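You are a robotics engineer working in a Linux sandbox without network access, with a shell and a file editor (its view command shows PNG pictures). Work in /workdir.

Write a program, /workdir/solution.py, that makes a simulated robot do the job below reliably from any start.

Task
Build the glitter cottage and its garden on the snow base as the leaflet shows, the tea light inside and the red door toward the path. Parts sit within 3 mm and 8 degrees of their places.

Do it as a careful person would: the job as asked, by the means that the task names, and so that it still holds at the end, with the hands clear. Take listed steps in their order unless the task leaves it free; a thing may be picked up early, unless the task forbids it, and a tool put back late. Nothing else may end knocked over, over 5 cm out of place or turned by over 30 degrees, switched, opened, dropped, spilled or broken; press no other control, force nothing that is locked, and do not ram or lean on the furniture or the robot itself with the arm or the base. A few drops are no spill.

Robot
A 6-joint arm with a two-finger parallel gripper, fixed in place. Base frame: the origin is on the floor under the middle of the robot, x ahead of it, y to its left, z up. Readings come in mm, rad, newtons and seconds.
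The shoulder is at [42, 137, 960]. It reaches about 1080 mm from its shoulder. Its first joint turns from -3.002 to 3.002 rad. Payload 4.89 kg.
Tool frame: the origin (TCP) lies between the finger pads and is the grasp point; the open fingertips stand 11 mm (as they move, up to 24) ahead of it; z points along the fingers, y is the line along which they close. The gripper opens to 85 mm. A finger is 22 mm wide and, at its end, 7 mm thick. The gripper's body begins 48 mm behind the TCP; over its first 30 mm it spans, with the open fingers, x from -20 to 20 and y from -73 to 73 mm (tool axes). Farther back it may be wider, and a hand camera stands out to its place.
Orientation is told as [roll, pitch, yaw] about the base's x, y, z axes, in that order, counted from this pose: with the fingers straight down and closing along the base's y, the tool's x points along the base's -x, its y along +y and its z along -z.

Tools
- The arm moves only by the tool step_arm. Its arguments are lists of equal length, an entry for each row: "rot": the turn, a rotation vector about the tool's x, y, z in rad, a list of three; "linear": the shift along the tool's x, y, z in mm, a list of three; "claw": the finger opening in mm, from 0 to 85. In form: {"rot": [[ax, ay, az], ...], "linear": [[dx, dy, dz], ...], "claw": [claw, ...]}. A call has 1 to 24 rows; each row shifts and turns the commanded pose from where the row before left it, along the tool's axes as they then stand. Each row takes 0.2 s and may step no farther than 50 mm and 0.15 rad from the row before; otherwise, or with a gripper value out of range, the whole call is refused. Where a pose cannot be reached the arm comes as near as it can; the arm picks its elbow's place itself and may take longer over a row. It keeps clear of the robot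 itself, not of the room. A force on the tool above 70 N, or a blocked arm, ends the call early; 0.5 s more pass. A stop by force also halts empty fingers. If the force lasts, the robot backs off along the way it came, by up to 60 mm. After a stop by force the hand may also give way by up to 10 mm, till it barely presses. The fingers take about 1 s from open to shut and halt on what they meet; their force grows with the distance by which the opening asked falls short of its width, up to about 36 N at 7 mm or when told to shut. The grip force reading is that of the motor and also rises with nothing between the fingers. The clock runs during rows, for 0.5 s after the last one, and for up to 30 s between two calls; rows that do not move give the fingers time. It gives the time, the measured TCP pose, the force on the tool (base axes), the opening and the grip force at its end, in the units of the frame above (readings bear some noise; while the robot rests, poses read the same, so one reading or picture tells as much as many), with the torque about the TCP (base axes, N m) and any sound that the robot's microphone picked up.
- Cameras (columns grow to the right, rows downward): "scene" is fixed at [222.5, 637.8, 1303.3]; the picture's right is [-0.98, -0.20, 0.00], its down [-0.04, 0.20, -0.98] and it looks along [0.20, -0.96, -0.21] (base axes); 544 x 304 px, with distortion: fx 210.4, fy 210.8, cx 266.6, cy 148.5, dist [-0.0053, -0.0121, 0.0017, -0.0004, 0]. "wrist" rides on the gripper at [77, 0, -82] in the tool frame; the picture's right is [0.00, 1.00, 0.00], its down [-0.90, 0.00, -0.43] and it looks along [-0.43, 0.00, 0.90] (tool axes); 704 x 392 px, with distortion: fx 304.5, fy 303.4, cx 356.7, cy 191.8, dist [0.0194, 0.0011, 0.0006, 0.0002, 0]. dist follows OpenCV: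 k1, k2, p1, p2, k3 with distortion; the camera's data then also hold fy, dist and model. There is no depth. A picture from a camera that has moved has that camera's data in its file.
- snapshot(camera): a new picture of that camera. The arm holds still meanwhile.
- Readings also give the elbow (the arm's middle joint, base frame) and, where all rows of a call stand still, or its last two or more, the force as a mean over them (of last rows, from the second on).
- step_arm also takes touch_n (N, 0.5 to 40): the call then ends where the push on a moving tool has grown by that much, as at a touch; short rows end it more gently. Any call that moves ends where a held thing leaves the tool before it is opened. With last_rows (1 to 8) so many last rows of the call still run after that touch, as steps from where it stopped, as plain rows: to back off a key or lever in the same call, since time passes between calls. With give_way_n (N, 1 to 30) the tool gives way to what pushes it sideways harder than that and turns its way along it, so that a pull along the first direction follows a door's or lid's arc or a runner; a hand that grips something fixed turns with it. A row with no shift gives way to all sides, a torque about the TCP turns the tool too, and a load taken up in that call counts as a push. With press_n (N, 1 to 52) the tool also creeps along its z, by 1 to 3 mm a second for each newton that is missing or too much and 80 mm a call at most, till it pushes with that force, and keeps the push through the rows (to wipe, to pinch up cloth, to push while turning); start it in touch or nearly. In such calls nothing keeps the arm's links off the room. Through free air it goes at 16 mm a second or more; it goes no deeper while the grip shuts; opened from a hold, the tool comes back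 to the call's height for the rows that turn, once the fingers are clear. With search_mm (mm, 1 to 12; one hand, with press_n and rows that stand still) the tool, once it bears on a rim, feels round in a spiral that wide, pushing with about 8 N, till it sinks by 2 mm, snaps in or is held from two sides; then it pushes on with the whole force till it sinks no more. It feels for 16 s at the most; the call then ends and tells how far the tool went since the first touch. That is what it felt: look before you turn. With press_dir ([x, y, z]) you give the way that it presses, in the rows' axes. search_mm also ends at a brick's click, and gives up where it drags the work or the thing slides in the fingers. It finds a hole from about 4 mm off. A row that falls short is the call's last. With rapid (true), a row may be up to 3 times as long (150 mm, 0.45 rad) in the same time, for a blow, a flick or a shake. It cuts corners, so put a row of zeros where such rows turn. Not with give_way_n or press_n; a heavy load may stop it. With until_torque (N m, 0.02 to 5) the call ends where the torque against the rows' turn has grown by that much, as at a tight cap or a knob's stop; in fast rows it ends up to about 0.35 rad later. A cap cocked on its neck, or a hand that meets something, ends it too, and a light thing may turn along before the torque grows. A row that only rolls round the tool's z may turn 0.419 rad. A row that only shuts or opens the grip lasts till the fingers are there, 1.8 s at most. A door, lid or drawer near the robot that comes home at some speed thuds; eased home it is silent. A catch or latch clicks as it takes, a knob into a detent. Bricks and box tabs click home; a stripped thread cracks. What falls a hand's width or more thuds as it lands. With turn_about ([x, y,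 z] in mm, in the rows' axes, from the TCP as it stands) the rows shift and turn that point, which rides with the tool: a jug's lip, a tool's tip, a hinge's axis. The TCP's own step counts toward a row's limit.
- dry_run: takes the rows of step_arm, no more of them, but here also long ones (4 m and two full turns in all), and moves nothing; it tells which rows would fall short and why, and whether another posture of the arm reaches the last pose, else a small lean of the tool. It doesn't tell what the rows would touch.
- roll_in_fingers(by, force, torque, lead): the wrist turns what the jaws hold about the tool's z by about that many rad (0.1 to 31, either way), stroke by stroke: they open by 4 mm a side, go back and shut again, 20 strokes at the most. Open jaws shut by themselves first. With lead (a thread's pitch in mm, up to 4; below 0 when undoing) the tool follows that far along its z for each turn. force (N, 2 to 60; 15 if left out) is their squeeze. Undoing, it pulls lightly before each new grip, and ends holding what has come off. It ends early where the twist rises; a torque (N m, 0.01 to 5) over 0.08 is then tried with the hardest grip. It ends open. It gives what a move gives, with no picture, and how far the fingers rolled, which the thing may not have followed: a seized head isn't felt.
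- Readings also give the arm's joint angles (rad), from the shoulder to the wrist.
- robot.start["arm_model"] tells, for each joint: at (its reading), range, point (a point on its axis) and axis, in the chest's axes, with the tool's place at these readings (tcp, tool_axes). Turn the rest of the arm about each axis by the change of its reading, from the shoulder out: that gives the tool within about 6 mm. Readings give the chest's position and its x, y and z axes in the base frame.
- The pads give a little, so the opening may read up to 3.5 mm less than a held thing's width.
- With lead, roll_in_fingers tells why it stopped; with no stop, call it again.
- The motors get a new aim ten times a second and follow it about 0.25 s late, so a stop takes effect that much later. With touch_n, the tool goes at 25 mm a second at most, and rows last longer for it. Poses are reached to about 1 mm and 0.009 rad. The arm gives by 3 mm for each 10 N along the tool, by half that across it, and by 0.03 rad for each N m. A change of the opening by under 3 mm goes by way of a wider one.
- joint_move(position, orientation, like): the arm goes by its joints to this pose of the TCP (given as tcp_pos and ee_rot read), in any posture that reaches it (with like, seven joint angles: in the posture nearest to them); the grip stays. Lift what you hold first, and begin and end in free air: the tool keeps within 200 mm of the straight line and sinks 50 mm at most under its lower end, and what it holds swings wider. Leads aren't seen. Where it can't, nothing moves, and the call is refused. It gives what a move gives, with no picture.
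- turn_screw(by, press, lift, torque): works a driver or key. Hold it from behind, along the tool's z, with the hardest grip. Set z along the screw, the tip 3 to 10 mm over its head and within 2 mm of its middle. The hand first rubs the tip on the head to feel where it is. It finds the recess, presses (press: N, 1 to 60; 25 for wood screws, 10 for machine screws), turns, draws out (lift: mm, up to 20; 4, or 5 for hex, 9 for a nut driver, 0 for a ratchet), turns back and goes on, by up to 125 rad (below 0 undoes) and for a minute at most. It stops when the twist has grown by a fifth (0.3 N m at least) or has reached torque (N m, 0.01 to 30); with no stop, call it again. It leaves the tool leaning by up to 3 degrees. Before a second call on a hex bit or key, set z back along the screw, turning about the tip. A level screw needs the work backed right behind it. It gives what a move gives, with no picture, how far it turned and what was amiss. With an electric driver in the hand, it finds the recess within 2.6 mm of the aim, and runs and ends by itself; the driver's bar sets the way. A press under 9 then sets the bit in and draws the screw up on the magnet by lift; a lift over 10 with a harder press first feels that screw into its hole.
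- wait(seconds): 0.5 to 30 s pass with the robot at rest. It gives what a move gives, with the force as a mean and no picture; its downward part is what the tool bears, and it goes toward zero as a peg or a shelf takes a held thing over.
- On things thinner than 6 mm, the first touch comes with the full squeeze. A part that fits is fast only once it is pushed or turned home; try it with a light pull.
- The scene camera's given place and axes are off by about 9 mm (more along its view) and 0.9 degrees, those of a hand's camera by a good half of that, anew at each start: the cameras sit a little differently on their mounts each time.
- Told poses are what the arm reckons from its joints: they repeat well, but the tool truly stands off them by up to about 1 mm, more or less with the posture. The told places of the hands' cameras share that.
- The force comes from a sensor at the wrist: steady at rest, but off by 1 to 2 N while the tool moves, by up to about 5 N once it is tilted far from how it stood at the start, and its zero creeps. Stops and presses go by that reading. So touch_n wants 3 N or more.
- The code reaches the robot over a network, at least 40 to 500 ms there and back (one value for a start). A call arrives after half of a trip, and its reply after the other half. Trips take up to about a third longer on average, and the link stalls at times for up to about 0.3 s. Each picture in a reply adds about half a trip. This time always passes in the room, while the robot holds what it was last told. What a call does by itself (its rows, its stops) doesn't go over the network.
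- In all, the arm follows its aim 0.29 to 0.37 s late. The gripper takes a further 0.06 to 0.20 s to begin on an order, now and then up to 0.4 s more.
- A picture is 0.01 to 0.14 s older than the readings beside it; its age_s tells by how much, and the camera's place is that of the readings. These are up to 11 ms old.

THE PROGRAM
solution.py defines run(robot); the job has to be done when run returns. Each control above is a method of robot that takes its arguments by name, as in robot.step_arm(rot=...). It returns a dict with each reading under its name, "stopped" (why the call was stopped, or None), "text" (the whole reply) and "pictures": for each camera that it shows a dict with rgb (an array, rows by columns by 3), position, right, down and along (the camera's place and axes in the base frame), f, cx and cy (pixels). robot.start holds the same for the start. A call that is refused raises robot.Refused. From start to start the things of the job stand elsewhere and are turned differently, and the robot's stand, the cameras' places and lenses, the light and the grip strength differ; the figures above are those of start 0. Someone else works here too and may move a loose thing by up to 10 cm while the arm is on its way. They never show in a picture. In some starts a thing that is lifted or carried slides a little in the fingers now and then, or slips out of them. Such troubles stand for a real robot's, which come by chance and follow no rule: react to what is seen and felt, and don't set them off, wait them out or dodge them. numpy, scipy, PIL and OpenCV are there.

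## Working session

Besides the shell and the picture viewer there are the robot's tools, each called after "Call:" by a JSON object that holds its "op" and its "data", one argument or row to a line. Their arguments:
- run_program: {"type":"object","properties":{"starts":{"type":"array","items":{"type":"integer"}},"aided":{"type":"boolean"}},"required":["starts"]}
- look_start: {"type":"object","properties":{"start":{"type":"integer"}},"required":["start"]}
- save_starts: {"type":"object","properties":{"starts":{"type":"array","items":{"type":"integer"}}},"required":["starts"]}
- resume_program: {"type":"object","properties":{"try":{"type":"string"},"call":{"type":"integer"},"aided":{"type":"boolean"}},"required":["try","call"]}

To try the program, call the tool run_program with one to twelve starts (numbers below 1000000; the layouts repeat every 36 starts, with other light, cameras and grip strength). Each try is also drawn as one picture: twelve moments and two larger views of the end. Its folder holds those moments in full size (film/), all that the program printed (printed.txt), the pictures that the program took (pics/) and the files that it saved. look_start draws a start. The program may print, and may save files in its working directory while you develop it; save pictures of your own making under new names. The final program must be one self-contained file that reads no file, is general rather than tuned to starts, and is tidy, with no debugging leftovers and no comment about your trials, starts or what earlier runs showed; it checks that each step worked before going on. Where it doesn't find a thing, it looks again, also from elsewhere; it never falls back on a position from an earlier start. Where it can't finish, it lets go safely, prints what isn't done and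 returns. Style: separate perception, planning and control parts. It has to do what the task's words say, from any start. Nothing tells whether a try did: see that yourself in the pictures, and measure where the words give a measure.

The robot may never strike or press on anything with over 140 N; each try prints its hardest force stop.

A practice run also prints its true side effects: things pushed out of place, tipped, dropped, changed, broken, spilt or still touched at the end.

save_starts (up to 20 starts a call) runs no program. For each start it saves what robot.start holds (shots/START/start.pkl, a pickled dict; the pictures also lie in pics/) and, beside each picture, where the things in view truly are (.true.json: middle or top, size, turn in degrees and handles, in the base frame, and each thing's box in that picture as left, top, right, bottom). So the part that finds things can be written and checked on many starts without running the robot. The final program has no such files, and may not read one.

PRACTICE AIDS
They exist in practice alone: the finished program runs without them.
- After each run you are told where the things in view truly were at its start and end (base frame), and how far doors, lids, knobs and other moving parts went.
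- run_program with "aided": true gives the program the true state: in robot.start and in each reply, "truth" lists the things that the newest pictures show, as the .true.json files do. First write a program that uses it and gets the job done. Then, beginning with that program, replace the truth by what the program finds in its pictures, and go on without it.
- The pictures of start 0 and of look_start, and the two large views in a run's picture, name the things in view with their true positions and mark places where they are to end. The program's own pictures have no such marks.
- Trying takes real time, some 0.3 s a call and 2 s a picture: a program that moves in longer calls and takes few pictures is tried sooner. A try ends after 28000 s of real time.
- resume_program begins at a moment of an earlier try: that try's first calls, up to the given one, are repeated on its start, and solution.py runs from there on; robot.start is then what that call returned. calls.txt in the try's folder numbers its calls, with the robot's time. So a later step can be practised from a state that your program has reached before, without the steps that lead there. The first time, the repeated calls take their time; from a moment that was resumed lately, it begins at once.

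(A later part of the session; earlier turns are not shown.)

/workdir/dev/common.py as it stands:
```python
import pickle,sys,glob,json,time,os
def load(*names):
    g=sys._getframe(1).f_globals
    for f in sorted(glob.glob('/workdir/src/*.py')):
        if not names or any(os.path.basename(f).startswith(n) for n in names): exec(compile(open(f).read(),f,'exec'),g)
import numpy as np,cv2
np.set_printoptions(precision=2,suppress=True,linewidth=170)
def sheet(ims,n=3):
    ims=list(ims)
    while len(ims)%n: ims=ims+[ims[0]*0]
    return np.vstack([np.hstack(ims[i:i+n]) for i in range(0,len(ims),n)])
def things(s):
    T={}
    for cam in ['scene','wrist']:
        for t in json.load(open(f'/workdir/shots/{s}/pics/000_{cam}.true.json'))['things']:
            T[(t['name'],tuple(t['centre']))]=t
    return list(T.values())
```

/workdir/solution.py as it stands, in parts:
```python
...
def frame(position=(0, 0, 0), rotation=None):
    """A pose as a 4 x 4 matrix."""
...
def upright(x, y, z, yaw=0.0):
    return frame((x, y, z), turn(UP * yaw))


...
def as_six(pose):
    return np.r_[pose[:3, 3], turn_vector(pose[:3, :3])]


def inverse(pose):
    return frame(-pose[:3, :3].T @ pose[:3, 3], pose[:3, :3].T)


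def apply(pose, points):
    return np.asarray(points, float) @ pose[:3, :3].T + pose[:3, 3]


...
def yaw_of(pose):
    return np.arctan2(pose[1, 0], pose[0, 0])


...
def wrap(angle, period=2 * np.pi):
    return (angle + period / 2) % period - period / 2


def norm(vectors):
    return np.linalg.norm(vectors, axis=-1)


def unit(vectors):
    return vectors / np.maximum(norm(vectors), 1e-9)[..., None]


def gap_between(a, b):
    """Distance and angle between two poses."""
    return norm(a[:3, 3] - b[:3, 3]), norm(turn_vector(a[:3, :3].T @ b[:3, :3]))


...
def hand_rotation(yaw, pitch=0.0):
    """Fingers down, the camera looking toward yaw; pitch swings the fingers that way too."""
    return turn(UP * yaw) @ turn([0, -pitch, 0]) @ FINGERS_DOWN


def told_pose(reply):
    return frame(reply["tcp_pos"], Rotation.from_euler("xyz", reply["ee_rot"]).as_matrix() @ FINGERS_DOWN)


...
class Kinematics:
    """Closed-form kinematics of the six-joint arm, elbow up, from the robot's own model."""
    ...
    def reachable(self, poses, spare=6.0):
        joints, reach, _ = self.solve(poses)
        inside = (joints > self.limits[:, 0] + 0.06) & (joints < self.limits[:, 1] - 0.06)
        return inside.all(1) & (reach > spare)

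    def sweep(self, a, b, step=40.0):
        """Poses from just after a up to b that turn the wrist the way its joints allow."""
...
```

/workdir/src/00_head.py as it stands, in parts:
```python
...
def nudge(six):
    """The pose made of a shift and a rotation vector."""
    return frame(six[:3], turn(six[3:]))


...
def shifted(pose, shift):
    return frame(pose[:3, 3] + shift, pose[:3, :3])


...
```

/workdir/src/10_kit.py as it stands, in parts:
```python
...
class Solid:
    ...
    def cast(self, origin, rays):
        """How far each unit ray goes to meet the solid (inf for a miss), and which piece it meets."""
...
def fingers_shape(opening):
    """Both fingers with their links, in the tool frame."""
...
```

```bash
cd /workdir; cat > src/20_view.py <<'EOF'


# =============================================================================
# Perception: pictures
# =============================================================================

def told_camera(picture):
    return frame(picture["position"], np.array([picture["right"], picture["down"], picture["along"]]).T)


class View:
    """A picture and where it was taken from. All wrist views share one mount, which calibration refines."""

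    def __init__(self, picture, hand=None, mount=None, opening=None):
        self.hand = told_camera(picture) if hand is None else hand
        self.mount = np.eye(4) if mount is None else mount
        self.opening = opening
        self.light = (picture["rgb"].astype(np.float32) / 255) ** 2.2
        self.size = np.array(self.light.shape[1::-1])
        self.focal = np.array([picture["f"], picture.get("fy", picture["f"])])
        self.middle = np.array([picture["cx"], picture["cy"]])
        self.distortion = np.array(picture.get("dist", np.zeros(5)), float)

    @property
    def pose(self):
        return self.hand @ self.mount

    @property
    def eye(self):
        return self.pose[:3, 3]

    def lens(self, local):
        """Pixels of points given in the camera's frame."""
        k1, k2, p1, p2, k3 = self.distortion
        x, y = np.moveaxis(np.clip(local[..., :2] / np.maximum(local[..., 2:], 1e-3), -1.6, 1.6), -1, 0)
        r2 = x * x + y * y
        swell = 1 + r2 * (k1 + r2 * (k2 + r2 * k3))
        return self.middle + self.focal * np.stack([x * swell + 2 * p1 * x * y + p2 * (r2 + 2 * x * x),
                                                    y * swell + 2 * p2 * x * y + p1 * (r2 + 2 * y * y)], -1)

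    def project(self, points):
        return self.lens(apply(inverse(self.pose), points))

    def rays(self, pixels):
        """Unit directions through pixels, in the base frame."""
        local = np.c_[(pixels - self.middle) / self.focal, np.ones(len(pixels))]
        for _ in range(3):
            local[:, :2] += (pixels - self.lens(local)) / self.focal
        return unit(local) @ self.pose[:3, :3].T

    def within(self, pixels, margin=1):
        return ((pixels >= margin) & (pixels <= self.size - 1 - margin)).all(-1)

    @staticmethod
    def read(image, pixels, smooth=cv2.INTER_LINEAR):
        """Values of an image at a two-dimensional array of pixels."""
        return cv2.remap(image, pixels.astype(np.float32), None, smooth, borderMode=cv2.BORDER_REPLICATE)

    def fingers(self, margin=3):
        """Mask of what the fingers hide."""
        mask = np.zeros(self.light.shape[:2], np.uint8)
        if self.opening is not None:
            for piece in fingers_shape(round(self.opening)).pieces:
                corners = apply(inverse(self.mount), piece.corners)
                pixels = self.middle + self.focal * corners[:, :2] / np.maximum(corners[:, 2:], 8)
                cv2.fillConvexPoly(mask, cv2.convexHull(pixels.round().astype(np.int32)), 1)
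        return cv2.dilate(mask, np.ones((2 * margin + 1,) * 2)) > 0

    @cached_property
    def green(self):
        """Mask of what has the hue of the table."""
        red, green, blue = np.moveaxis(np.log(cv2.GaussianBlur(self.light, (0, 0), 1.2) + 0.002), -1, 0)
        return (green - red > 0.42) & (2 * green - red - blue > 0.6) & (abs(green - blue - 0.25) < 0.45)
EOF
cat > src/30_table.py <<'EOF'


# =============================================================================
# Perception: the table
# =============================================================================

USUAL_TABLE_HEIGHT = 750.0


def green_ground(views, height):
    """Points (x, y) of the largest patch at this height that some picture shows in the table's hue."""
    step = 4.0
    grid = np.stack(np.meshgrid(np.arange(-300, 1500, step), np.arange(-1300, 1300, step), [height]), -1)[:, :, 0]
    patch = np.zeros(grid.shape[:2], bool)
    for view in views:
        pixels = view.project(grid)
        patch |= (view.read(view.green.astype(np.uint8), pixels, cv2.INTER_NEAREST) > 0) & view.within(pixels)
    patch = ndimage.binary_opening(patch, np.ones((7, 7)))
    groups, count = ndimage.label(ndimage.binary_dilation(patch, iterations=12))
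    if not count:
        return np.zeros((0, 2))
    return grid[patch & (groups == 1 + np.bincount(groups[patch])[1:].argmax())][:, :2]


@dataclass
class Table:
    """The table top: x of its frame points away from the robot, y to the left."""
    pose: np.ndarray
    half: np.ndarray

    @classmethod
    def around(cls, points, height):
        centre, sides, degrees = cv2.minAreaRect(points.astype(np.float32))
        away = np.arctan2(centre[1], centre[0])
        yaw = away + wrap(np.radians(degrees) - away, np.pi / 2)
        swapped = abs(wrap(yaw - np.radians(degrees), np.pi)) > 1
        return cls(upright(*centre, height, yaw), np.array(sides[::-1] if swapped else sides) / 2 + 2)

    @property
    def height(self):
        return self.pose[2, 3]

    @property
    def yaw(self):
        return yaw_of(self.pose)

    def point(self, depth, side, rise=0.0):
        """A point by its shares (-1 to 1) of the table's half depth and half width."""
        return apply(self.pose, [depth * self.half[0], side * self.half[1], rise])

    def margin(self, points):
        """How far points lie inside the table's edges."""
        return (self.half - abs(apply(inverse(self.pose), points)[..., :2])).min(-1)
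EOF
cat > src/70_arm.py <<'EOF'


# =============================================================================
# Control
# =============================================================================

WIDE_OPEN = 85.0


class Arm:
    """Moves the arm through lists of poses, and takes pictures."""

    def __init__(self, robot):
        self.robot = robot
        self.reply = robot.start
        self.aim = self.pose
        self.claw = WIDE_OPEN
        self.mount = inverse(self.pose) @ told_camera(robot.start["pictures"]["wrist"])

    @property
    def pose(self):
        return told_pose(self.reply)

    @property
    def opening(self):
        return self.reply["opening"]

    @property
    def force(self):
        return np.array(self.reply.get("mean force", self.reply["contact_force"]))

    def follow(self, poses, rest=1, **options):
        """Goes through the poses and rests. Tells why it was stopped, or None."""
        poses = list(poses) + [poses[-1] if len(poses) else self.aim] * rest
        for first in range(0, len(poses), 24):
            batch = poses[first:first + 24]
            rows = np.array([as_six(inverse(a) @ b) for a, b in zip([self.aim] + batch, batch)])
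            self.reply = self.robot.step_arm(rot=rows[:, 3:].tolist(), linear=rows[:, :3].tolist(),
                                             claw=[self.claw] * len(batch), **options)
            distance, angle = gap_between(batch[-1], self.pose)
            astray = distance > 10 or angle > 0.06
            self.aim = self.pose if self.reply["stopped"] or astray else batch[-1]
            if self.reply["stopped"] or astray:
                return self.reply["stopped"] or "the arm fell short"
        return None

    def picture(self, camera="wrist"):
        picture = self.robot.snapshot(camera=camera)["pictures"][camera]
        return View(picture, self.pose, self.mount, self.opening) if camera == "wrist" else View(picture)
EOF
cat > dev/exp_survey.py <<'EOF'

import pickle
def run(robot):
    arm=Arm(robot); kin=Kinematics(robot.start); log=[]
    def snap():
        r=robot.snapshot(camera='wrist'); p=r['pictures']['wrist']; log.append(dict(pic=p,hand=arm.pose,mount=arm.mount.copy(),opening=arm.opening,truth=r.get('truth')))
        return View(p,arm.pose,arm.mount,arm.opening)
    def aimed(eye,target):
        d=target-eye; R=hand_rotation(np.arctan2(d[1],d[0]),np.arctan2(norm(d[:2]),-d[2])-0.443)
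        return frame(eye-R@arm.mount[:3,3],R)
    def go(T):
        ps=kin.sweep(arm.aim,T)
        if not kin.reachable(ps).all(): print('unreachable'); return
        s=arm.follow(ps)
        if s: print('STOP',s); raise Trouble
    P=robot.start['pictures']; views=[View(P['wrist'],arm.pose,arm.mount,85),View(P['scene'])]
    g=green_ground(views,750); c=np.median(g,0); print(len(g),c)
    p=arm.pose[:3,3]; R=hand_rotation(np.clip(np.arctan2(*(c-p[:2])[::-1]),-.8,.8),0.25)
    go(frame(np.r_[p[:2],1240+242]+242*R[:,2],R))
    views=[views[0],snap()]
    for k in range(2):
        t=Table.around(green_ground(views,750),750); print(t.pose[:2,3],np.degrees(t.yaw),t.half)
        go(aimed(t.point(-1.15,0.1-.2*k,560),t.point(0.15,0.1-.2*k))); views.append(snap())
    t=Table.around(green_ground(views[1:],750),750); print(t.pose[:2,3],np.degrees(t.yaw),t.half)
    for a,b,c,d,h in((-.9,-.4,-.1,-.6,400),(-.3,-.4,.3,-.65,400),(-.3,0.1,.1,0,400),(-.3,.55,.2,.6,400),(-1.,.5,-.2,.4,380),(-1.,-.1,-.3,-.1,380)):
        go(aimed(t.point(a,b,h),t.point(c,d))); snap()
    pickle.dump(log,open('log.pkl','wb'))
EOF
cat src/*.py dev/exp_survey.py > solution.py; python - <<'EOF'
import sys; sys.path.insert(0,'dev')
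from common import *
load()
for s in range(36):
    st=pickle.load(open(f'shots/{s}/start.pkl','rb')); P=st['pictures']; h=told_pose(st); m=inverse(h)@told_camera(P['wrist'])
    v=[View(P['wrist'],h,m,85),View(P['scene'])]; g=green_ground(v,750); b=[t for t in things(s) if 'base' in t['name']][0]
    print(s,len(g),np.median(g,0),b['centre'][:2],m[:3,3],end=' | ' if s%2==0 else '\n')
EOF
```

```text
0 3980 [ 728. -148.] [851.0, 66.0] [ 76.6  -0.5 -80.2] | 1 2177 [  516. -1052.] [581.0, -663.0] [ 76.8  -0.6 -79.6]
2 9277 [816. -88.] [779.0, 133.0] [ 76.1   0.4 -79.7] | 3 8223 [ 676. -228.] [714.0, -151.0] [ 77.    0.7 -80.6]
4 2267 [ 764. -240.] [859.0, -27.0] [ 76.66  -0.3  -80.15] | 5 2769 [ 684. -336.] [758.0, -150.0] [ 76.7  -0.7 -79.7]
6 3932 [ 840. -184.] [962.0, 77.0] [ 76.78  -0.56 -80.11] | 7 2891 [ 724. -208.] [791.0, 45.0] [ 77.1    0.56 -80.1 ]
8 3558 [ 892. -156.] [892.0, 62.0] [ 77.2  -0.6 -79.6] | 9 4867 [ 772. -128.] [896.0, 78.0] [ 77.5  -0.4 -80. ]
10 3811 [ 344. -980.] [473.0, -665.0] [ 77.8    0.26 -80.2 ] | 11 3800 [688.   0.] [797.0, -4.0] [ 78.84   0.4  -79.16]
12 1141 [724. 268.] [862.0, 112.0] [ 76.76   0.4  -80.05] | 13 4593 [ 724. -156.] [762.0, 108.0] [ 76.2   -0.36 -79.6 ]
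14 7678 [ 808. -124.] [900.0, 40.0] [ 76.64   0.75 -79.85] | 15 8923 [796. -64.] [904.0, 28.0] [ 77.   -0.7 -79.8]
16 7026 [852. -80.] [950.0, 26.0] [ 77.5    0.56 -79.7 ] | 17 8760 [888. -20.] [864.0, 17.0] [ 76.26   0.2  -79.55]
18 4916 [ 724. -148.] [758.0, 39.0] [ 77.26  -0.4  -79.95] | 19 302 [872. -84.] [886.0, 114.0] [ 75.84   0.7  -77.85]
20 980 [ 892. -520.] [710.0, -270.0] [ 76.64   0.62 -79.85] | 21 2705 [676.  76.] [812.0, 22.0] [ 77.8  -0.4 -80.4]
22 6083 [ 488. -744.] [577.0, -562.0] [ 76.3    0.21 -80.  ] | 23 3655 [ 580. -444.] [694.0, -155.0] [ 77.44  -0.16 -80.15]
24 8382 [864.   0.] [892.0, 112.0] [ 77.5   0.6 -80.4] | 25 2330 [ 696. -652.] [382.0, -749.0] [ 76.3   -0.55 -79.9 ]
26 6745 [752.  24.] [762.0, 24.0] [ 77.7    0.52 -79.6 ] | 27 2399 [ 856. -324.] [801.0, -40.0] [ 77.32   0.86 -79.69]
28 5431 [772. -36.] [908.0, 47.0] [ 77.26   0.95 -79.55] | 29 7711 [760. -28.] [798.0, 143.0] [ 76.76  -0.51 -80.15]
30 5785 [ 664. -176.] [666.0, -146.0] [ 76.5   0.  -80. ] | 31 1913 [ 620. -244.] [707.0, -54.0] [ 76.7   -0.75 -79.8 ]
32 6531 [836. -96.] [905.0, 120.0] [ 80.3  -0.5 -78.6] | 33 0 [nan nan] [802.0, 83.0] [ 77.46  -0.47 -79.94]
34 7461 [ 852. -172.] [880.0, -75.0] [ 77.3   -0.56 -80.  ] | 35 8092 [ 812. -160.] [900.0, -10.0] [ 76.     0.34 -79.8 ]
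numpy/_core/fromnumeric.py:3860: RuntimeWarning: Mean of empty slice.
  return _methods._mean(a, axis=axis, dtype=dtype,
numpy/_core/_methods.py:136: RuntimeWarning: invalid value encountered in divide
  ret = um.true_divide(
```

```bash
cd /workdir; python - <<'EOF'
import sys; sys.path.insert(0,'dev')
from common import *
load()
for s in range(36):
    st=pickle.load(open(f'shots/{s}/start.pkl','rb')); P=st['pictures']; h=told_pose(st); m=inverse(h)@told_camera(P['wrist'])
    b=[t for t in things(s) if 'base' in t['name']][0]; o=f'{s:2d}'
    for v in [View(P['wrist'],h,m,85),View(P['scene'])]:
        a=np.arange(400)*.1; r=np.linspace(140,230,400); pts=np.c_[b['centre'][0]+r*np.cos(a),b['centre'][1]+r*np.sin(a),750+0*a]
        px=v.project(pts); ok=v.within(px); L=np.log(v.read(cv2.GaussianBlur(v.light,(0,0),1.2),px[None])[0][ok]+.002); u=L[:,1]-L[:,0]; w=L[:,1]-L[:,2]
        k=(u>.25)&(u+w>.3)
        o+='   %3d %5.2f %5.2f L%5.2f'%(k.sum(),np.median(u[k]),np.median(w[k]),np.median(L[k,1])) if k.sum()>8 else ' '*25
        if v.opening:
            L=np.median(np.log(v.light[60:120,380:440]+.002),(0,1)); o+=' floor %5.2f %5.2f L%5.2f'%(L[1]-L[0],L[1]-L[2],L[1])
    print(o)
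EOF
```

```text
 0   121  0.45  0.19 L-1.79 floor  0.00  0.04 L-3.60   172  0.45  0.14 L-2.31
 1   132  0.39  0.20 L-2.17 floor -0.04  0.04 L-3.39   254  0.52  0.05 L-1.99
 2   141  0.64  0.11 L-1.62 floor  0.24 -0.05 L-3.77   232  0.49  0.19 L-2.08
 3   195  0.49  0.16 L-2.08 floor  0.45  0.17 L-2.58   160  0.46  0.19 L-2.42
 4   213  0.55  0.09 L-1.58 floor  0.08 -0.11 L-3.39   213  0.40  0.17 L-1.84
 5   246  0.42  0.28 L-1.90 floor  0.35  0.27 L-2.02   227  0.42  0.26 L-1.92
 6    86  0.41  0.19 L-2.13 floor -0.04  0.04 L-3.60   140  0.47  0.13 L-2.37
 7    70  0.47  0.15 L-2.55 floor  0.00 -0.05 L-4.17   204  0.42  0.20 L-2.08
 8   212  0.35  0.20 L-1.83 floor -0.12  0.00 L-4.01   227  0.47  0.16 L-2.26
 9    93  0.48  0.16 L-2.24 floor  0.00 -0.05 L-3.96   186  0.47  0.17 L-2.48
10                          floor -0.24  0.13 L-2.90   190  0.43  0.10 L-1.97
11    63  0.52  0.12 L-1.26 floor  0.07 -0.13 L-3.00   171  0.44  0.18 L-2.26
12    60  0.44  0.26 L-1.70 floor -0.04  0.07 L-3.17   154  0.37  0.30 L-2.30
13   231  0.54  0.11 L-2.21 floor  0.12 -0.06 L-4.39   226  0.45  0.13 L-2.19
14   227  0.49  0.18 L-1.88 floor  0.05  0.00 L-3.92   218  0.45  0.19 L-2.16
15   115  0.51  0.12 L-1.29 floor  0.03 -0.10 L-3.00   166  0.56  0.13 L-2.02
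16    60  0.34  0.25 L-2.62 floor -0.15  0.05 L-4.12   170  0.53  0.15 L-2.28
17   184  0.45  0.21 L-2.26 floor -0.06  0.00 L-4.39   200  0.44  0.26 L-2.25
18   151  0.51  0.12 L-1.80 floor  0.04 -0.08 L-3.39   187  0.58  0.03 L-2.41
19   112  0.54  0.03 L-2.19 floor  0.04 -0.16 L-3.56   170  0.40  0.29 L-2.43
20   211  0.46  0.10 L-1.95 floor  0.00  0.00 L-4.76   152  0.44  0.14 L-2.22
21   175  0.56  0.12 L-2.10 floor  0.05 -0.11 L-4.22   157  0.46  0.11 L-2.21
22   187  0.46  0.17 L-2.24 floor  0.05  0.05 L-3.92   216  0.40  0.11 L-1.97
23   216  0.51  0.09 L-2.20 floor  0.06 -0.05 L-4.28   150  0.47  0.13 L-2.18
24   122  0.61  0.11 L-1.86 floor  0.15 -0.07 L-3.28   222  0.63  0.07 L-2.21
25    91  0.47  0.17 L-2.10 floor  0.05 -0.05 L-3.92   196  0.31  0.15 L-1.93
26   152  0.47  0.17 L-2.56 floor  0.00  0.00 L-4.33   197  0.45  0.17 L-2.53
27   175  0.48  0.11 L-2.25 floor  0.05 -0.05 L-4.12   123  0.47  0.12 L-2.63
28   165  0.39  0.17 L-2.03 floor -0.10 -0.05 L-3.96   209  0.48  0.18 L-2.00
29   186  0.53  0.08 L-1.93 floor  0.05 -0.10 L-3.96   221  0.55  0.11 L-2.00
30   195  0.39  0.25 L-1.91 floor -0.05  0.05 L-4.17   228  0.49  0.23 L-2.29
31   206  0.47  0.14 L-1.95 floor  0.00 -0.09 L-3.77    48  0.26  0.41 L-2.10
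32    57  0.47  0.18 L-1.45 floor  0.03  0.03 L-2.78   235  0.49  0.13 L-2.05
33   184  0.39  0.12 L-2.27 floor -0.06  0.00 L-4.51   172  0.36  0.18 L-2.11
34   139  0.47  0.15 L-2.53 floor  0.00  0.00 L-3.87   166  0.46  0.17 L-2.45
35   187  0.48  0.17 L-2.05 floor  0.00 -0.05 L-3.87   240  0.46  0.18 L-1.91
```

```bash
cd /workdir; python - <<'EOF'
s=open('src/20_view.py').read()
s=s.replace("return (green - red > 0.42) & (2 * green - red - blue > 0.6) & (abs(green - blue - 0.25) < 0.45)","return (green - red > 0.22) & (2 * green - red - blue > 0.36) & (abs(green - blue - 0.17) < 0.3)")
open('src/20_view.py','w').write(s)
EOF
cat src/*.py dev/exp_survey.py > solution.py; python - <<'EOF'
import sys; sys.path.insert(0,'dev')
from common import *
load()
for s in range(36):
    st=pickle.load(open(f'shots/{s}/start.pkl','rb')); P=st['pictures']; h=told_pose(st); m=inverse(h)@told_camera(P['wrist'])
    v=[View(P['wrist'],h,m,85),View(P['scene'])]; g=green_ground(v,750); b=[t for t in things(s) if 'base' in t['name']][0]
    print(s,len(g),np.median(g,0)-b['centre'][:2],end=' | ' if s%4<3 else '\n')
EOF
```

```text
0 9761 [ -99. -102.] | 1 12923 [-73. -77.] | 2 11816 [  61. -177.] | 3 11541 [-86.  -5.]
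4 10791 [-15. 103.] | 5 11357 [-58.  38.] | 6 12246 [-86. -81.] | 7 10521 [-55. -25.]
8 9281 [ -24. -170.] | 9 10497 [-100. -130.] | 10 11467 [-89. -59.] | 11 8921 [ -97. -112.]
12 10380 [-38. -64.] | 13 11583 [ -6. -68.] | 14 11447 [-72. -64.] | 15 11721 [-96. -80.]
16 11361 [ -86. -150.] | 17 12752 [ 12. -61.] | 18 11506 [  2. -17.] | 19 8916 [ -26. -110.]
20 13222 [-62. -82.] | 21 10861 [-92. -10.] | 22 11480 [ -81. -114.] | 23 12089 [-82. -25.]
24 9722 [ -16. -120.] | 25 11026 [-50.  21.] | 26 12715 [-10. -72.] | 27 8928 [ -97. -176.]
28 11525 [-88. -79.] | 29 11745 [  10. -111.] | 30 12770 [ 14. 110.] | 31 8340 [-79.  66.]
32 11300 [ -77. -148.] | 33 11723 [ -62. -171.] | 34 12885 [-32. -69.] | 35 10285 [ -92. -146.]
```

Call:
{"op": "run_program", "data": {
  "starts": [1,9,16,33],
  "aided": true
}}

```text
start 1: the program ran to its end; ended at 18 s after 15 calls; force stops 0; side effects: none; picture: runs/010_start1/film.png
truly, at the start (base frame, mm): snow base middle [581.0, -663.0, 757.0], turned -135.0 degrees; door gable middle [798.0, -502.0, 805.0], turned -128.0 degrees; window gable middle [836.0, -531.0, 805.0], turned -128.0 degrees; side wall middle [731.0, -450.0, 784.0], turned -128.0 degrees; picket fence middle [661.0, -396.0, 773.0], turned -128.0 degrees; side wall middle [766.0, -477.0, 784.0], turned -128.0 degrees; picket fence middle [696.0, -423.0, 773.0], turned -128.0 degrees; snowy roof middle [387.0, -902.0, 785.0], turned -121.0 degrees; battery tea light middle [490.0, -858.0, 767.0], turned 63.0 degrees; green brush tree middle [250.0, -804.0, 783.0], turned 58.0 degrees; green brush tree middle [433.0, -621.0, 783.0], turned -153.0 degrees; cream brush tree middle [390.0, -663.0, 783.0], turned 19.0 degrees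; toy snowman middle [666.0, -527.0, 777.0], turned 145.0 degrees; toy lantern post middle [324.0, -755.0, 782.0], turned -121.0 degrees
truly, at the end (base frame, mm): snow base middle [581.0, -663.0, 757.0], turned -135.0 degrees; door gable middle [798.0, -502.0, 805.0], turned -128.0 degrees; window gable middle [836.0, -531.0, 805.0], turned -128.0 degrees; side wall middle [731.0, -450.0, 784.0], turned -128.0 degrees; picket fence middle [661.0, -396.0, 773.0], turned -128.0 degrees; side wall middle [766.0, -477.0, 784.0], turned -128.0 degrees; picket fence middle [696.0, -423.0, 773.0], turned -128.0 degrees; snowy roof middle [387.0, -902.0, 785.0], turned -121.0 degrees; battery tea light middle [490.0, -858.0, 767.0], turned 63.0 degrees; green brush tree middle [250.0, -804.0, 783.0], turned 58.0 degrees; green brush tree middle [433.0, -621.0, 783.0], turned -153.0 degrees; cream brush tree middle [390.0, -663.0, 783.0], turned 19.0 degrees; toy snowman middle [666.0, -527.0, 777.0], turned 145.0 degrees; toy lantern post middle [324.0, -755.0, 782.0], turned -121.0 degrees; cottage leaflet middle [742.0, -826.0, 883.0], turned -135.0 degrees; slotted drying rack middle [748.0, -463.0, 758.0], turned -128.0 degrees
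12923 [ 508. -740.]
[ 603.00006104 -715.00012207] -45.00000000000001 [257.97265625 366.86709595]
[ 603.00006104 -717.00012207] -45.0 [259.38687134 368.28131104]
[ 604.40734863 -718.17541504] -44.459487915039055 [260.57611084 369.79925537]
unreachable
unreachable
unreachable

start 9: the program ran to its end; ended at 17 s after 15 calls; force stops 0; side effects: none; picture: runs/010_start9/film.png
truly, at the start (base frame, mm): snow base middle [896.0, 78.0, 757.0], turned -94.0 degrees; door gable middle [926.0, 286.0, 805.0], turned -94.0 degrees; window gable middle [974.0, 283.0, 805.0], turned -94.0 degrees; side wall middle [842.0, 292.0, 784.0], turned -94.0 degrees; picket fence middle [753.0, 298.0, 773.0], turned -94.0 degrees; side wall middle [886.0, 289.0, 784.0], turned -94.0 degrees; picket fence middle [797.0, 295.0, 773.0], turned -94.0 degrees; snowy roof middle [1012.0, -278.0, 785.0], turned -18.0 degrees; battery tea light middle [947.0, -172.0, 767.0], turned 35.0 degrees; green brush tree middle [744.0, 163.0, 783.0], turned -132.0 degrees; green brush tree middle [764.0, -95.0, 783.0], turned -159.0 degrees; cream brush tree middle [721.0, 36.0, 783.0], turned -108.0 degrees; toy snowman middle [857.0, -211.0, 777.0], turned 73.0 degrees; toy lantern post middle [763.0, -233.0, 782.0], turned -118.0 degrees
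truly, at the end (base frame, mm): snow base middle [896.0, 78.0, 757.0], turned -94.0 degrees; door gable middle [926.0, 286.0, 805.0], turned -94.0 degrees; window gable middle [974.0, 283.0, 805.0], turned -94.0 degrees; side wall middle [842.0, 292.0, 784.0], turned -94.0 degrees; picket fence middle [753.0, 298.0, 773.0], turned -94.0 degrees; side wall middle [886.0, 289.0, 784.0], turned -94.0 degrees; picket fence middle [797.0, 295.0, 773.0], turned -94.0 degrees; snowy roof middle [1012.0, -278.0, 785.0], turned -18.0 degrees; battery tea light middle [947.0, -172.0, 767.0], turned 35.0 degrees; green brush tree middle [744.0, 163.0, 783.0], turned -132.0 degrees; green brush tree middle [764.0, -95.0, 783.0], turned -159.0 degrees; cream brush tree middle [721.0, 36.0, 783.0], turned -108.0 degrees; toy snowman middle [857.0, -211.0, 777.0], turned 73.0 degrees; toy lantern post middle [763.0, -233.0, 782.0], turned -118.0 degrees; cottage leaflet middle [1115.0, 19.0, 883.0], turned -90.0 degrees; slotted drying rack middle [863.0, 290.0, 758.0], turned -94.0 degrees
10497 [796. -52.]
[921.99987793   7.99996948] 4.969616689786745e-16 [259.99993896 361.99993896]
[926.  12.] -5.665363026356889e-15 [264. 366.]
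[934.  12.] -1.48094577355645e-14 [260. 366.]
unreachable
unreachable
unreachable

start 16: the program ran to its end; ended at 16 s after 15 calls; force stops 0; side effects: none; picture: runs/010_start16/film.png
truly, at the start (base frame, mm): snow base middle [950.0, 26.0, 757.0], turned -82.0 degrees; door gable middle [982.0, 238.0, 805.0], turned -88.0 degrees; window gable middle [1029.0, 240.0, 805.0], turned -88.0 degrees; side wall middle [897.0, 234.0, 784.0], turned -88.0 degrees; picket fence middle [808.0, 231.0, 773.0], turned -88.0 degrees; side wall middle [941.0, 236.0, 784.0], turned -88.0 degrees; picket fence middle [852.0, 232.0, 773.0], turned -88.0 degrees; snowy roof middle [1036.0, -307.0, 785.0], turned 155.0 degrees; battery tea light middle [864.0, -282.0, 767.0], turned -89.0 degrees; green brush tree middle [800.0, -321.0, 783.0], turned -22.0 degrees; green brush tree middle [790.0, -29.0, 783.0], turned 34.0 degrees; cream brush tree middle [835.0, -128.0, 783.0], turned -34.0 degrees; toy snowman middle [930.0, -156.0, 777.0], turned 122.0 degrees; toy lantern post middle [869.0, -183.0, 782.0], turned -113.0 degrees
truly, at the end (base frame, mm): snow base middle [950.0, 26.0, 757.0], turned -82.0 degrees; door gable middle [982.0, 238.0, 805.0], turned -88.0 degrees; window gable middle [1029.0, 240.0, 805.0], turned -88.0 degrees; side wall middle [897.0, 234.0, 784.0], turned -88.0 degrees; picket fence middle [808.0, 231.0, 773.0], turned -88.0 degrees; side wall middle [941.0, 236.0, 784.0], turned -88.0 degrees; picket fence middle [852.0, 232.0, 773.0], turned -88.0 degrees; snowy roof middle [1036.0, -307.0, 785.0], turned 155.0 degrees; battery tea light middle [864.0, -282.0, 767.0], turned -89.0 degrees; green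 brush tree middle [800.0, -321.0, 783.0], turned -22.0 degrees; green brush tree middle [790.0, -29.0, 783.0], turned 34.0 degrees; cream brush tree middle [835.0, -128.0, 783.0], turned -34.0 degrees; toy snowman middle [930.0, -156.0, 777.0], turned 122.0 degrees; toy lantern post middle [869.0, -183.0, 782.0], turned -113.0 degrees; cottage leaflet middle [1159.0, -10.0, 883.0], turned -90.0 degrees; slotted drying rack middle [918.0, 235.0, 758.0], turned -88.0 degrees
11361 [ 864. -124.]
[981.82830811 -32.94958496] 0.7538482546806335 [265.00354004 361.8899231 ]
[981.81097412 -31.63406372] 0.7538482546806332 [265.00354004 364.52124023]
[988. -32.] -9.93923337957349e-15 [262. 362.]
unreachable
unreachable
unreachable

start 33: the program ran to its end; ended at 23 s after 17 calls; force stops 0; side effects: none; picture: runs/010_start33/film.png
truly, at the start (base frame, mm): snow base middle [802.0, 83.0, 757.0], turned -97.0 degrees; door gable middle [827.0, 290.0, 805.0], turned -93.0 degrees; window gable middle [875.0, 287.0, 805.0], turned -93.0 degrees; side wall middle [743.0, 295.0, 784.0], turned -93.0 degrees; picket fence middle [654.0, 300.0, 773.0], turned -93.0 degrees; side wall middle [787.0, 292.0, 784.0], turned -93.0 degrees; picket fence middle [698.0, 298.0, 773.0], turned -93.0 degrees; snowy roof middle [901.0, -257.0, 785.0], turned 157.0 degrees; battery tea light middle [816.0, -98.0, 767.0], turned -133.0 degrees; green brush tree middle [671.0, 202.0, 783.0], turned -52.0 degrees; green brush tree middle [659.0, -200.0, 783.0], turned 145.0 degrees; cream brush tree middle [754.0, -322.0, 783.0], turned 84.0 degrees; toy snowman middle [673.0, 74.0, 777.0], turned 133.0 degrees; toy lantern post middle [806.0, -271.0, 782.0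], turned -121.0 degrees; slotted drying rack middle [764.0, 294.0, 758.0], turned -93.0 degrees
truly, at the end (base frame, mm): snow base middle [802.0, 83.0, 757.0], turned -97.0 degrees; door gable middle [827.0, 290.0, 805.0], turned -93.0 degrees; window gable middle [875.0, 287.0, 805.0], turned -93.0 degrees; side wall middle [743.0, 295.0, 784.0], turned -93.0 degrees; picket fence middle [654.0, 300.0, 773.0], turned -93.0 degrees; side wall middle [787.0, 292.0, 784.0], turned -93.0 degrees; picket fence middle [698.0, 298.0, 773.0], turned -93.0 degrees; snowy roof middle [901.0, -257.0, 785.0], turned 157.0 degrees; battery tea light middle [816.0, -98.0, 767.0], turned -133.0 degrees; green brush tree middle [671.0, 202.0, 783.0], turned -52.0 degrees; green brush tree middle [659.0, -200.0, 783.0], turned 145.0 degrees; cream brush tree middle [754.0, -322.0, 783.0], turned 84.0 degrees; toy snowman middle [673.0, 74.0, 777.0], turned 133.0 degrees; toy lantern post middle [806.0, -271.0, 782.0], turned -121.0 degrees; cottage leaflet middle [1015.0, 71.0, 883.0], turned -90.0 degrees; slotted drying rack middle [764.0, 294.0, 758.0], turned -93.0 degrees
11723 [740. -88.]
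[850.  16.] -2.782985346280577e-15 [256. 370.]
[850.  16.] -2.782985346280577e-15 [256. 370.]
[849.99987793  15.99996948] -1.7890620083232284e-15 [255.99996948 365.99993896]
unreachable
```

```bash
cd /workdir; python - <<'EOF'
import sys; sys.path.insert(0,'dev')
from common import *
load()
ims=[]
for s in (1,16,33):
    L=pickle.load(open(f'runs/010_start{s}/log.pkl','rb'))
    for i in (0,1,3,8):
        l=L[i]; v=View(l['pic'],l['hand'],l['mount'],l['opening']); im=l['pic']['rgb'][:,:,::-1].copy(); m=v.fingers(0)
        im[m^ndimage.binary_erosion(m)]=(0,255,255); ims.append(im)
cv2.imwrite('view/s0.png',sheet([ims[i+4*j] for i in range(4) for j in range(3)]))
EOF
```

```text
(no output)
```

View /workdir/view/s0.png

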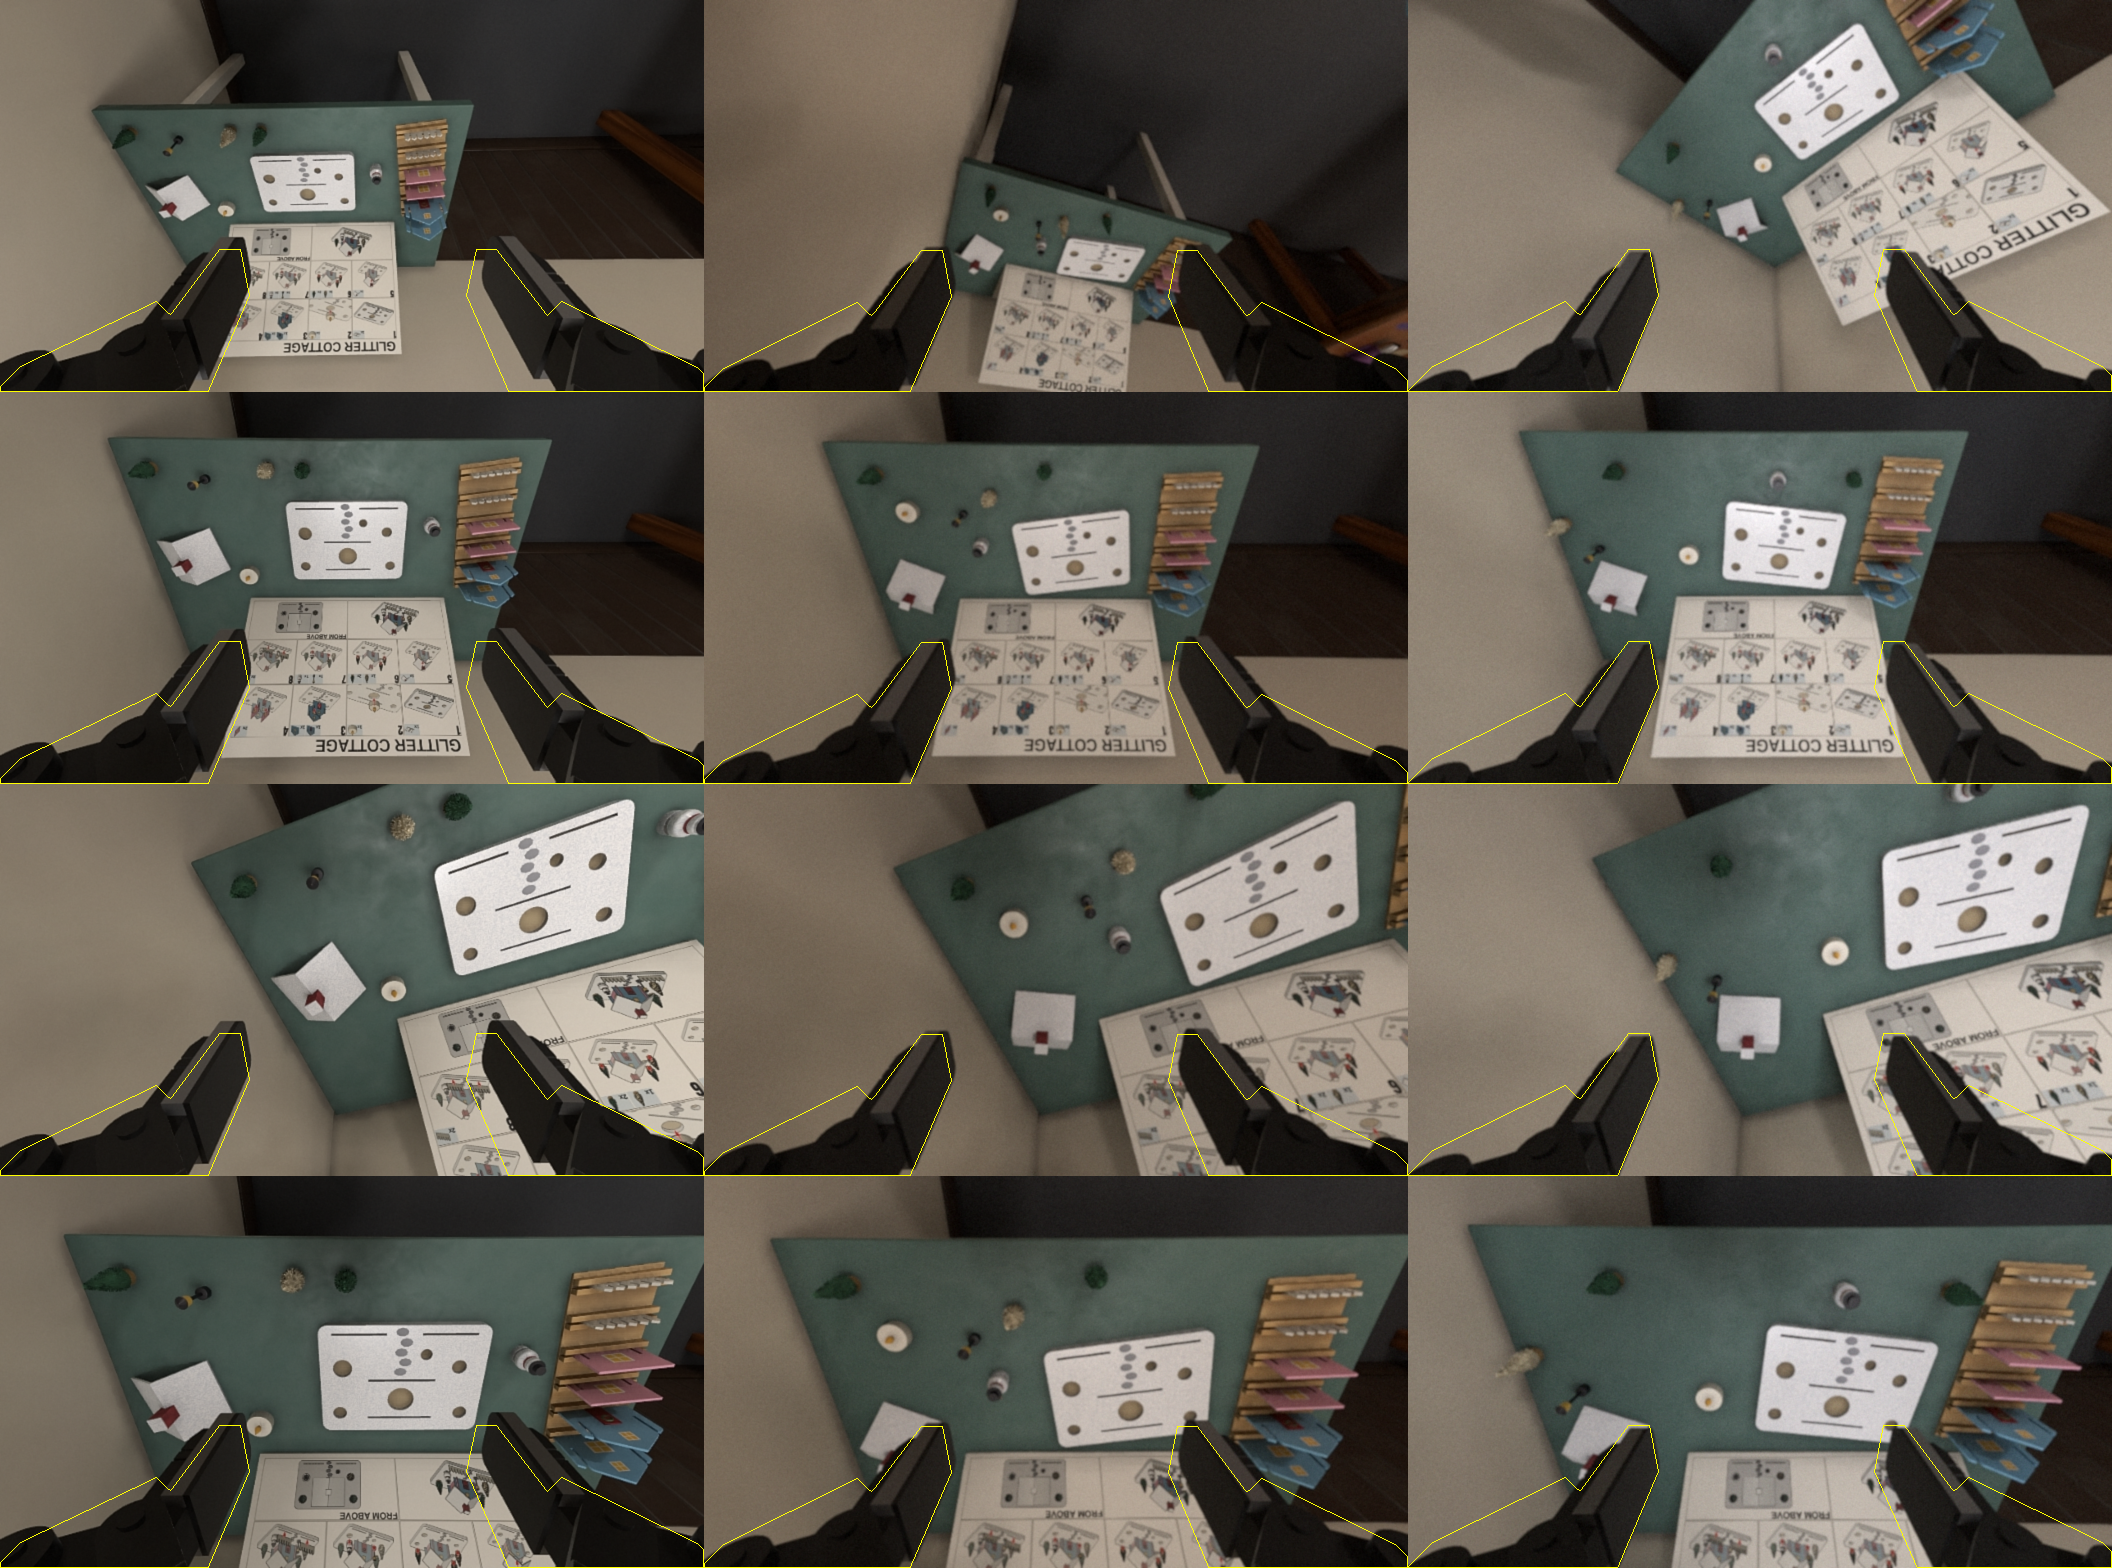

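```bash
cd /workdir; cat >> dev/common.py <<'EOF'
def truth_things(g,T):
    """list of (name, solid, pose) from truth"""
    out=[]
    for t in T:
        n=t['name']; x,y,z=t['centre']; yaw=np.radians(t['yaw']); f=t['foot_top_z'][0]
        S=g.setdefault('_S',{}) 
        if not S: S.update({'snow base':g['base_shape'](),'door gable':g['gable_shape'](g['block']((-11,11),(-3.5,-1.4),(10,50),'red',False)),'window gable':g['gable_shape'](g['window'](11,40)),'side wall':g['wall_shape'](),'picket fence':g['fence_shape'](),'snowy roof':g['roof_shape'](),'battery tea light':g['light_shape'](),'green brush tree':g['tree_shape']('fir'),'cream brush tree':g['tree_shape']('straw'),'toy snowman':g['snowman_shape'](),'toy lantern post':g['lantern_shape'](),'slotted drying rack':g['rack_shape']()})
        if n in S: out.append((n,S[n],g['upright'](x,y,764 if n=='snow base' else f,yaw)))
    return out
def render(g,v,TT,step=2):
    ys,xs=np.mgrid[0:v.size[1]:step,0:v.size[0]:step]; r=v.rays(np.c_[xs.ravel(),ys.ravel()].astype(float))
    d=np.full(len(r),np.inf); lab=np.full(len(r),'',dtype='U24')
    for n,s,p in TT:
        ip=g['inverse'](p); dd,k=s.cast(g['apply'](ip,v.eye),r@p[:3,:3]); m=dd<d; d[m]=dd[m]; lab[m]=np.char.add(s.colours[k[m]],'/'+n.split()[-1])
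    return lab.reshape(xs.shape),d.reshape(xs.shape)
EOF
cat > dev/col0.py <<'EOF'
from common import *
load()
X=nudge(np.r_[2.48,-3.33,3.1,np.radians([.45,-.3,-.37])])
TT=truth_things(globals(),things(3)); D={}; ims=[]
for run,idx in(('006',range(24)),('005',range(14,19))):
  L=pickle.load(open(f'runs/{run}_start3/log.pkl','rb'))
  for i in idx:
    r=L[i][1]; p=r['pictures']['wrist']; h=told_pose(r['arm']); v=View(p,h,inverse(h)@shifted(told_camera(p)@X,[0,0,1.45]),85)
    lab,d=render(globals(),v,TT); lg=np.log(cv2.GaussianBlur(v.light,(0,0),.8)+.002)[::2,::2]; f=np.stack([lg[...,1]-lg[...,0],lg[...,1]-lg[...,2],lg[...,1]],-1)
    fm=v.fingers()[::2,::2]; t=v.green[::2,::2]&(lab=='')&~fm; ref=np.median(f[t],0); lab[fm]=''; lab[t]='table'; lab[ndimage.binary_erosion(v.fingers(0)[::2,::2],iterations=6)]='hand'
    print(i,ref,end='; ')
    for c in np.unique(lab):
        if c: D.setdefault(c,[]).append(f[ndimage.binary_erosion(lab==c)]-ref)
    if run=='006' and i in(0,4,8,14,15,17,19,21,6):
        im=p['rgb'][:,:,::-1].copy(); u,k=np.unique(lab,return_inverse=True); k=k.reshape(lab.shape); e=(k!=np.roll(k,1,0))|(k!=np.roll(k,1,1)); ys,xs=np.where(e); im[2*ys-1,2*xs-1]=(0,255,255); ims.append(im)
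print()
for c in sorted(D):
    f=np.vstack(D[c])
    if len(f)>5: print(f'{c:16s}{len(f):7d}',*[np.percentile(f[:,k],[5,25,50,75,95]) for k in range(3)])
cv2.imwrite('view/s0.png',sheet(ims))
EOF
PYTHONPATH=dev python dev/col0.py
```

```text
Traceback (most recent call last):
  File "/workdir/dev/col0.py", line 1, in <module>
    from common import *
  File "/workdir/dev/common.py", line 6, in <module>
    import numpy as np,cv2
ModuleNotFoundError: No module named 'cv2'
```

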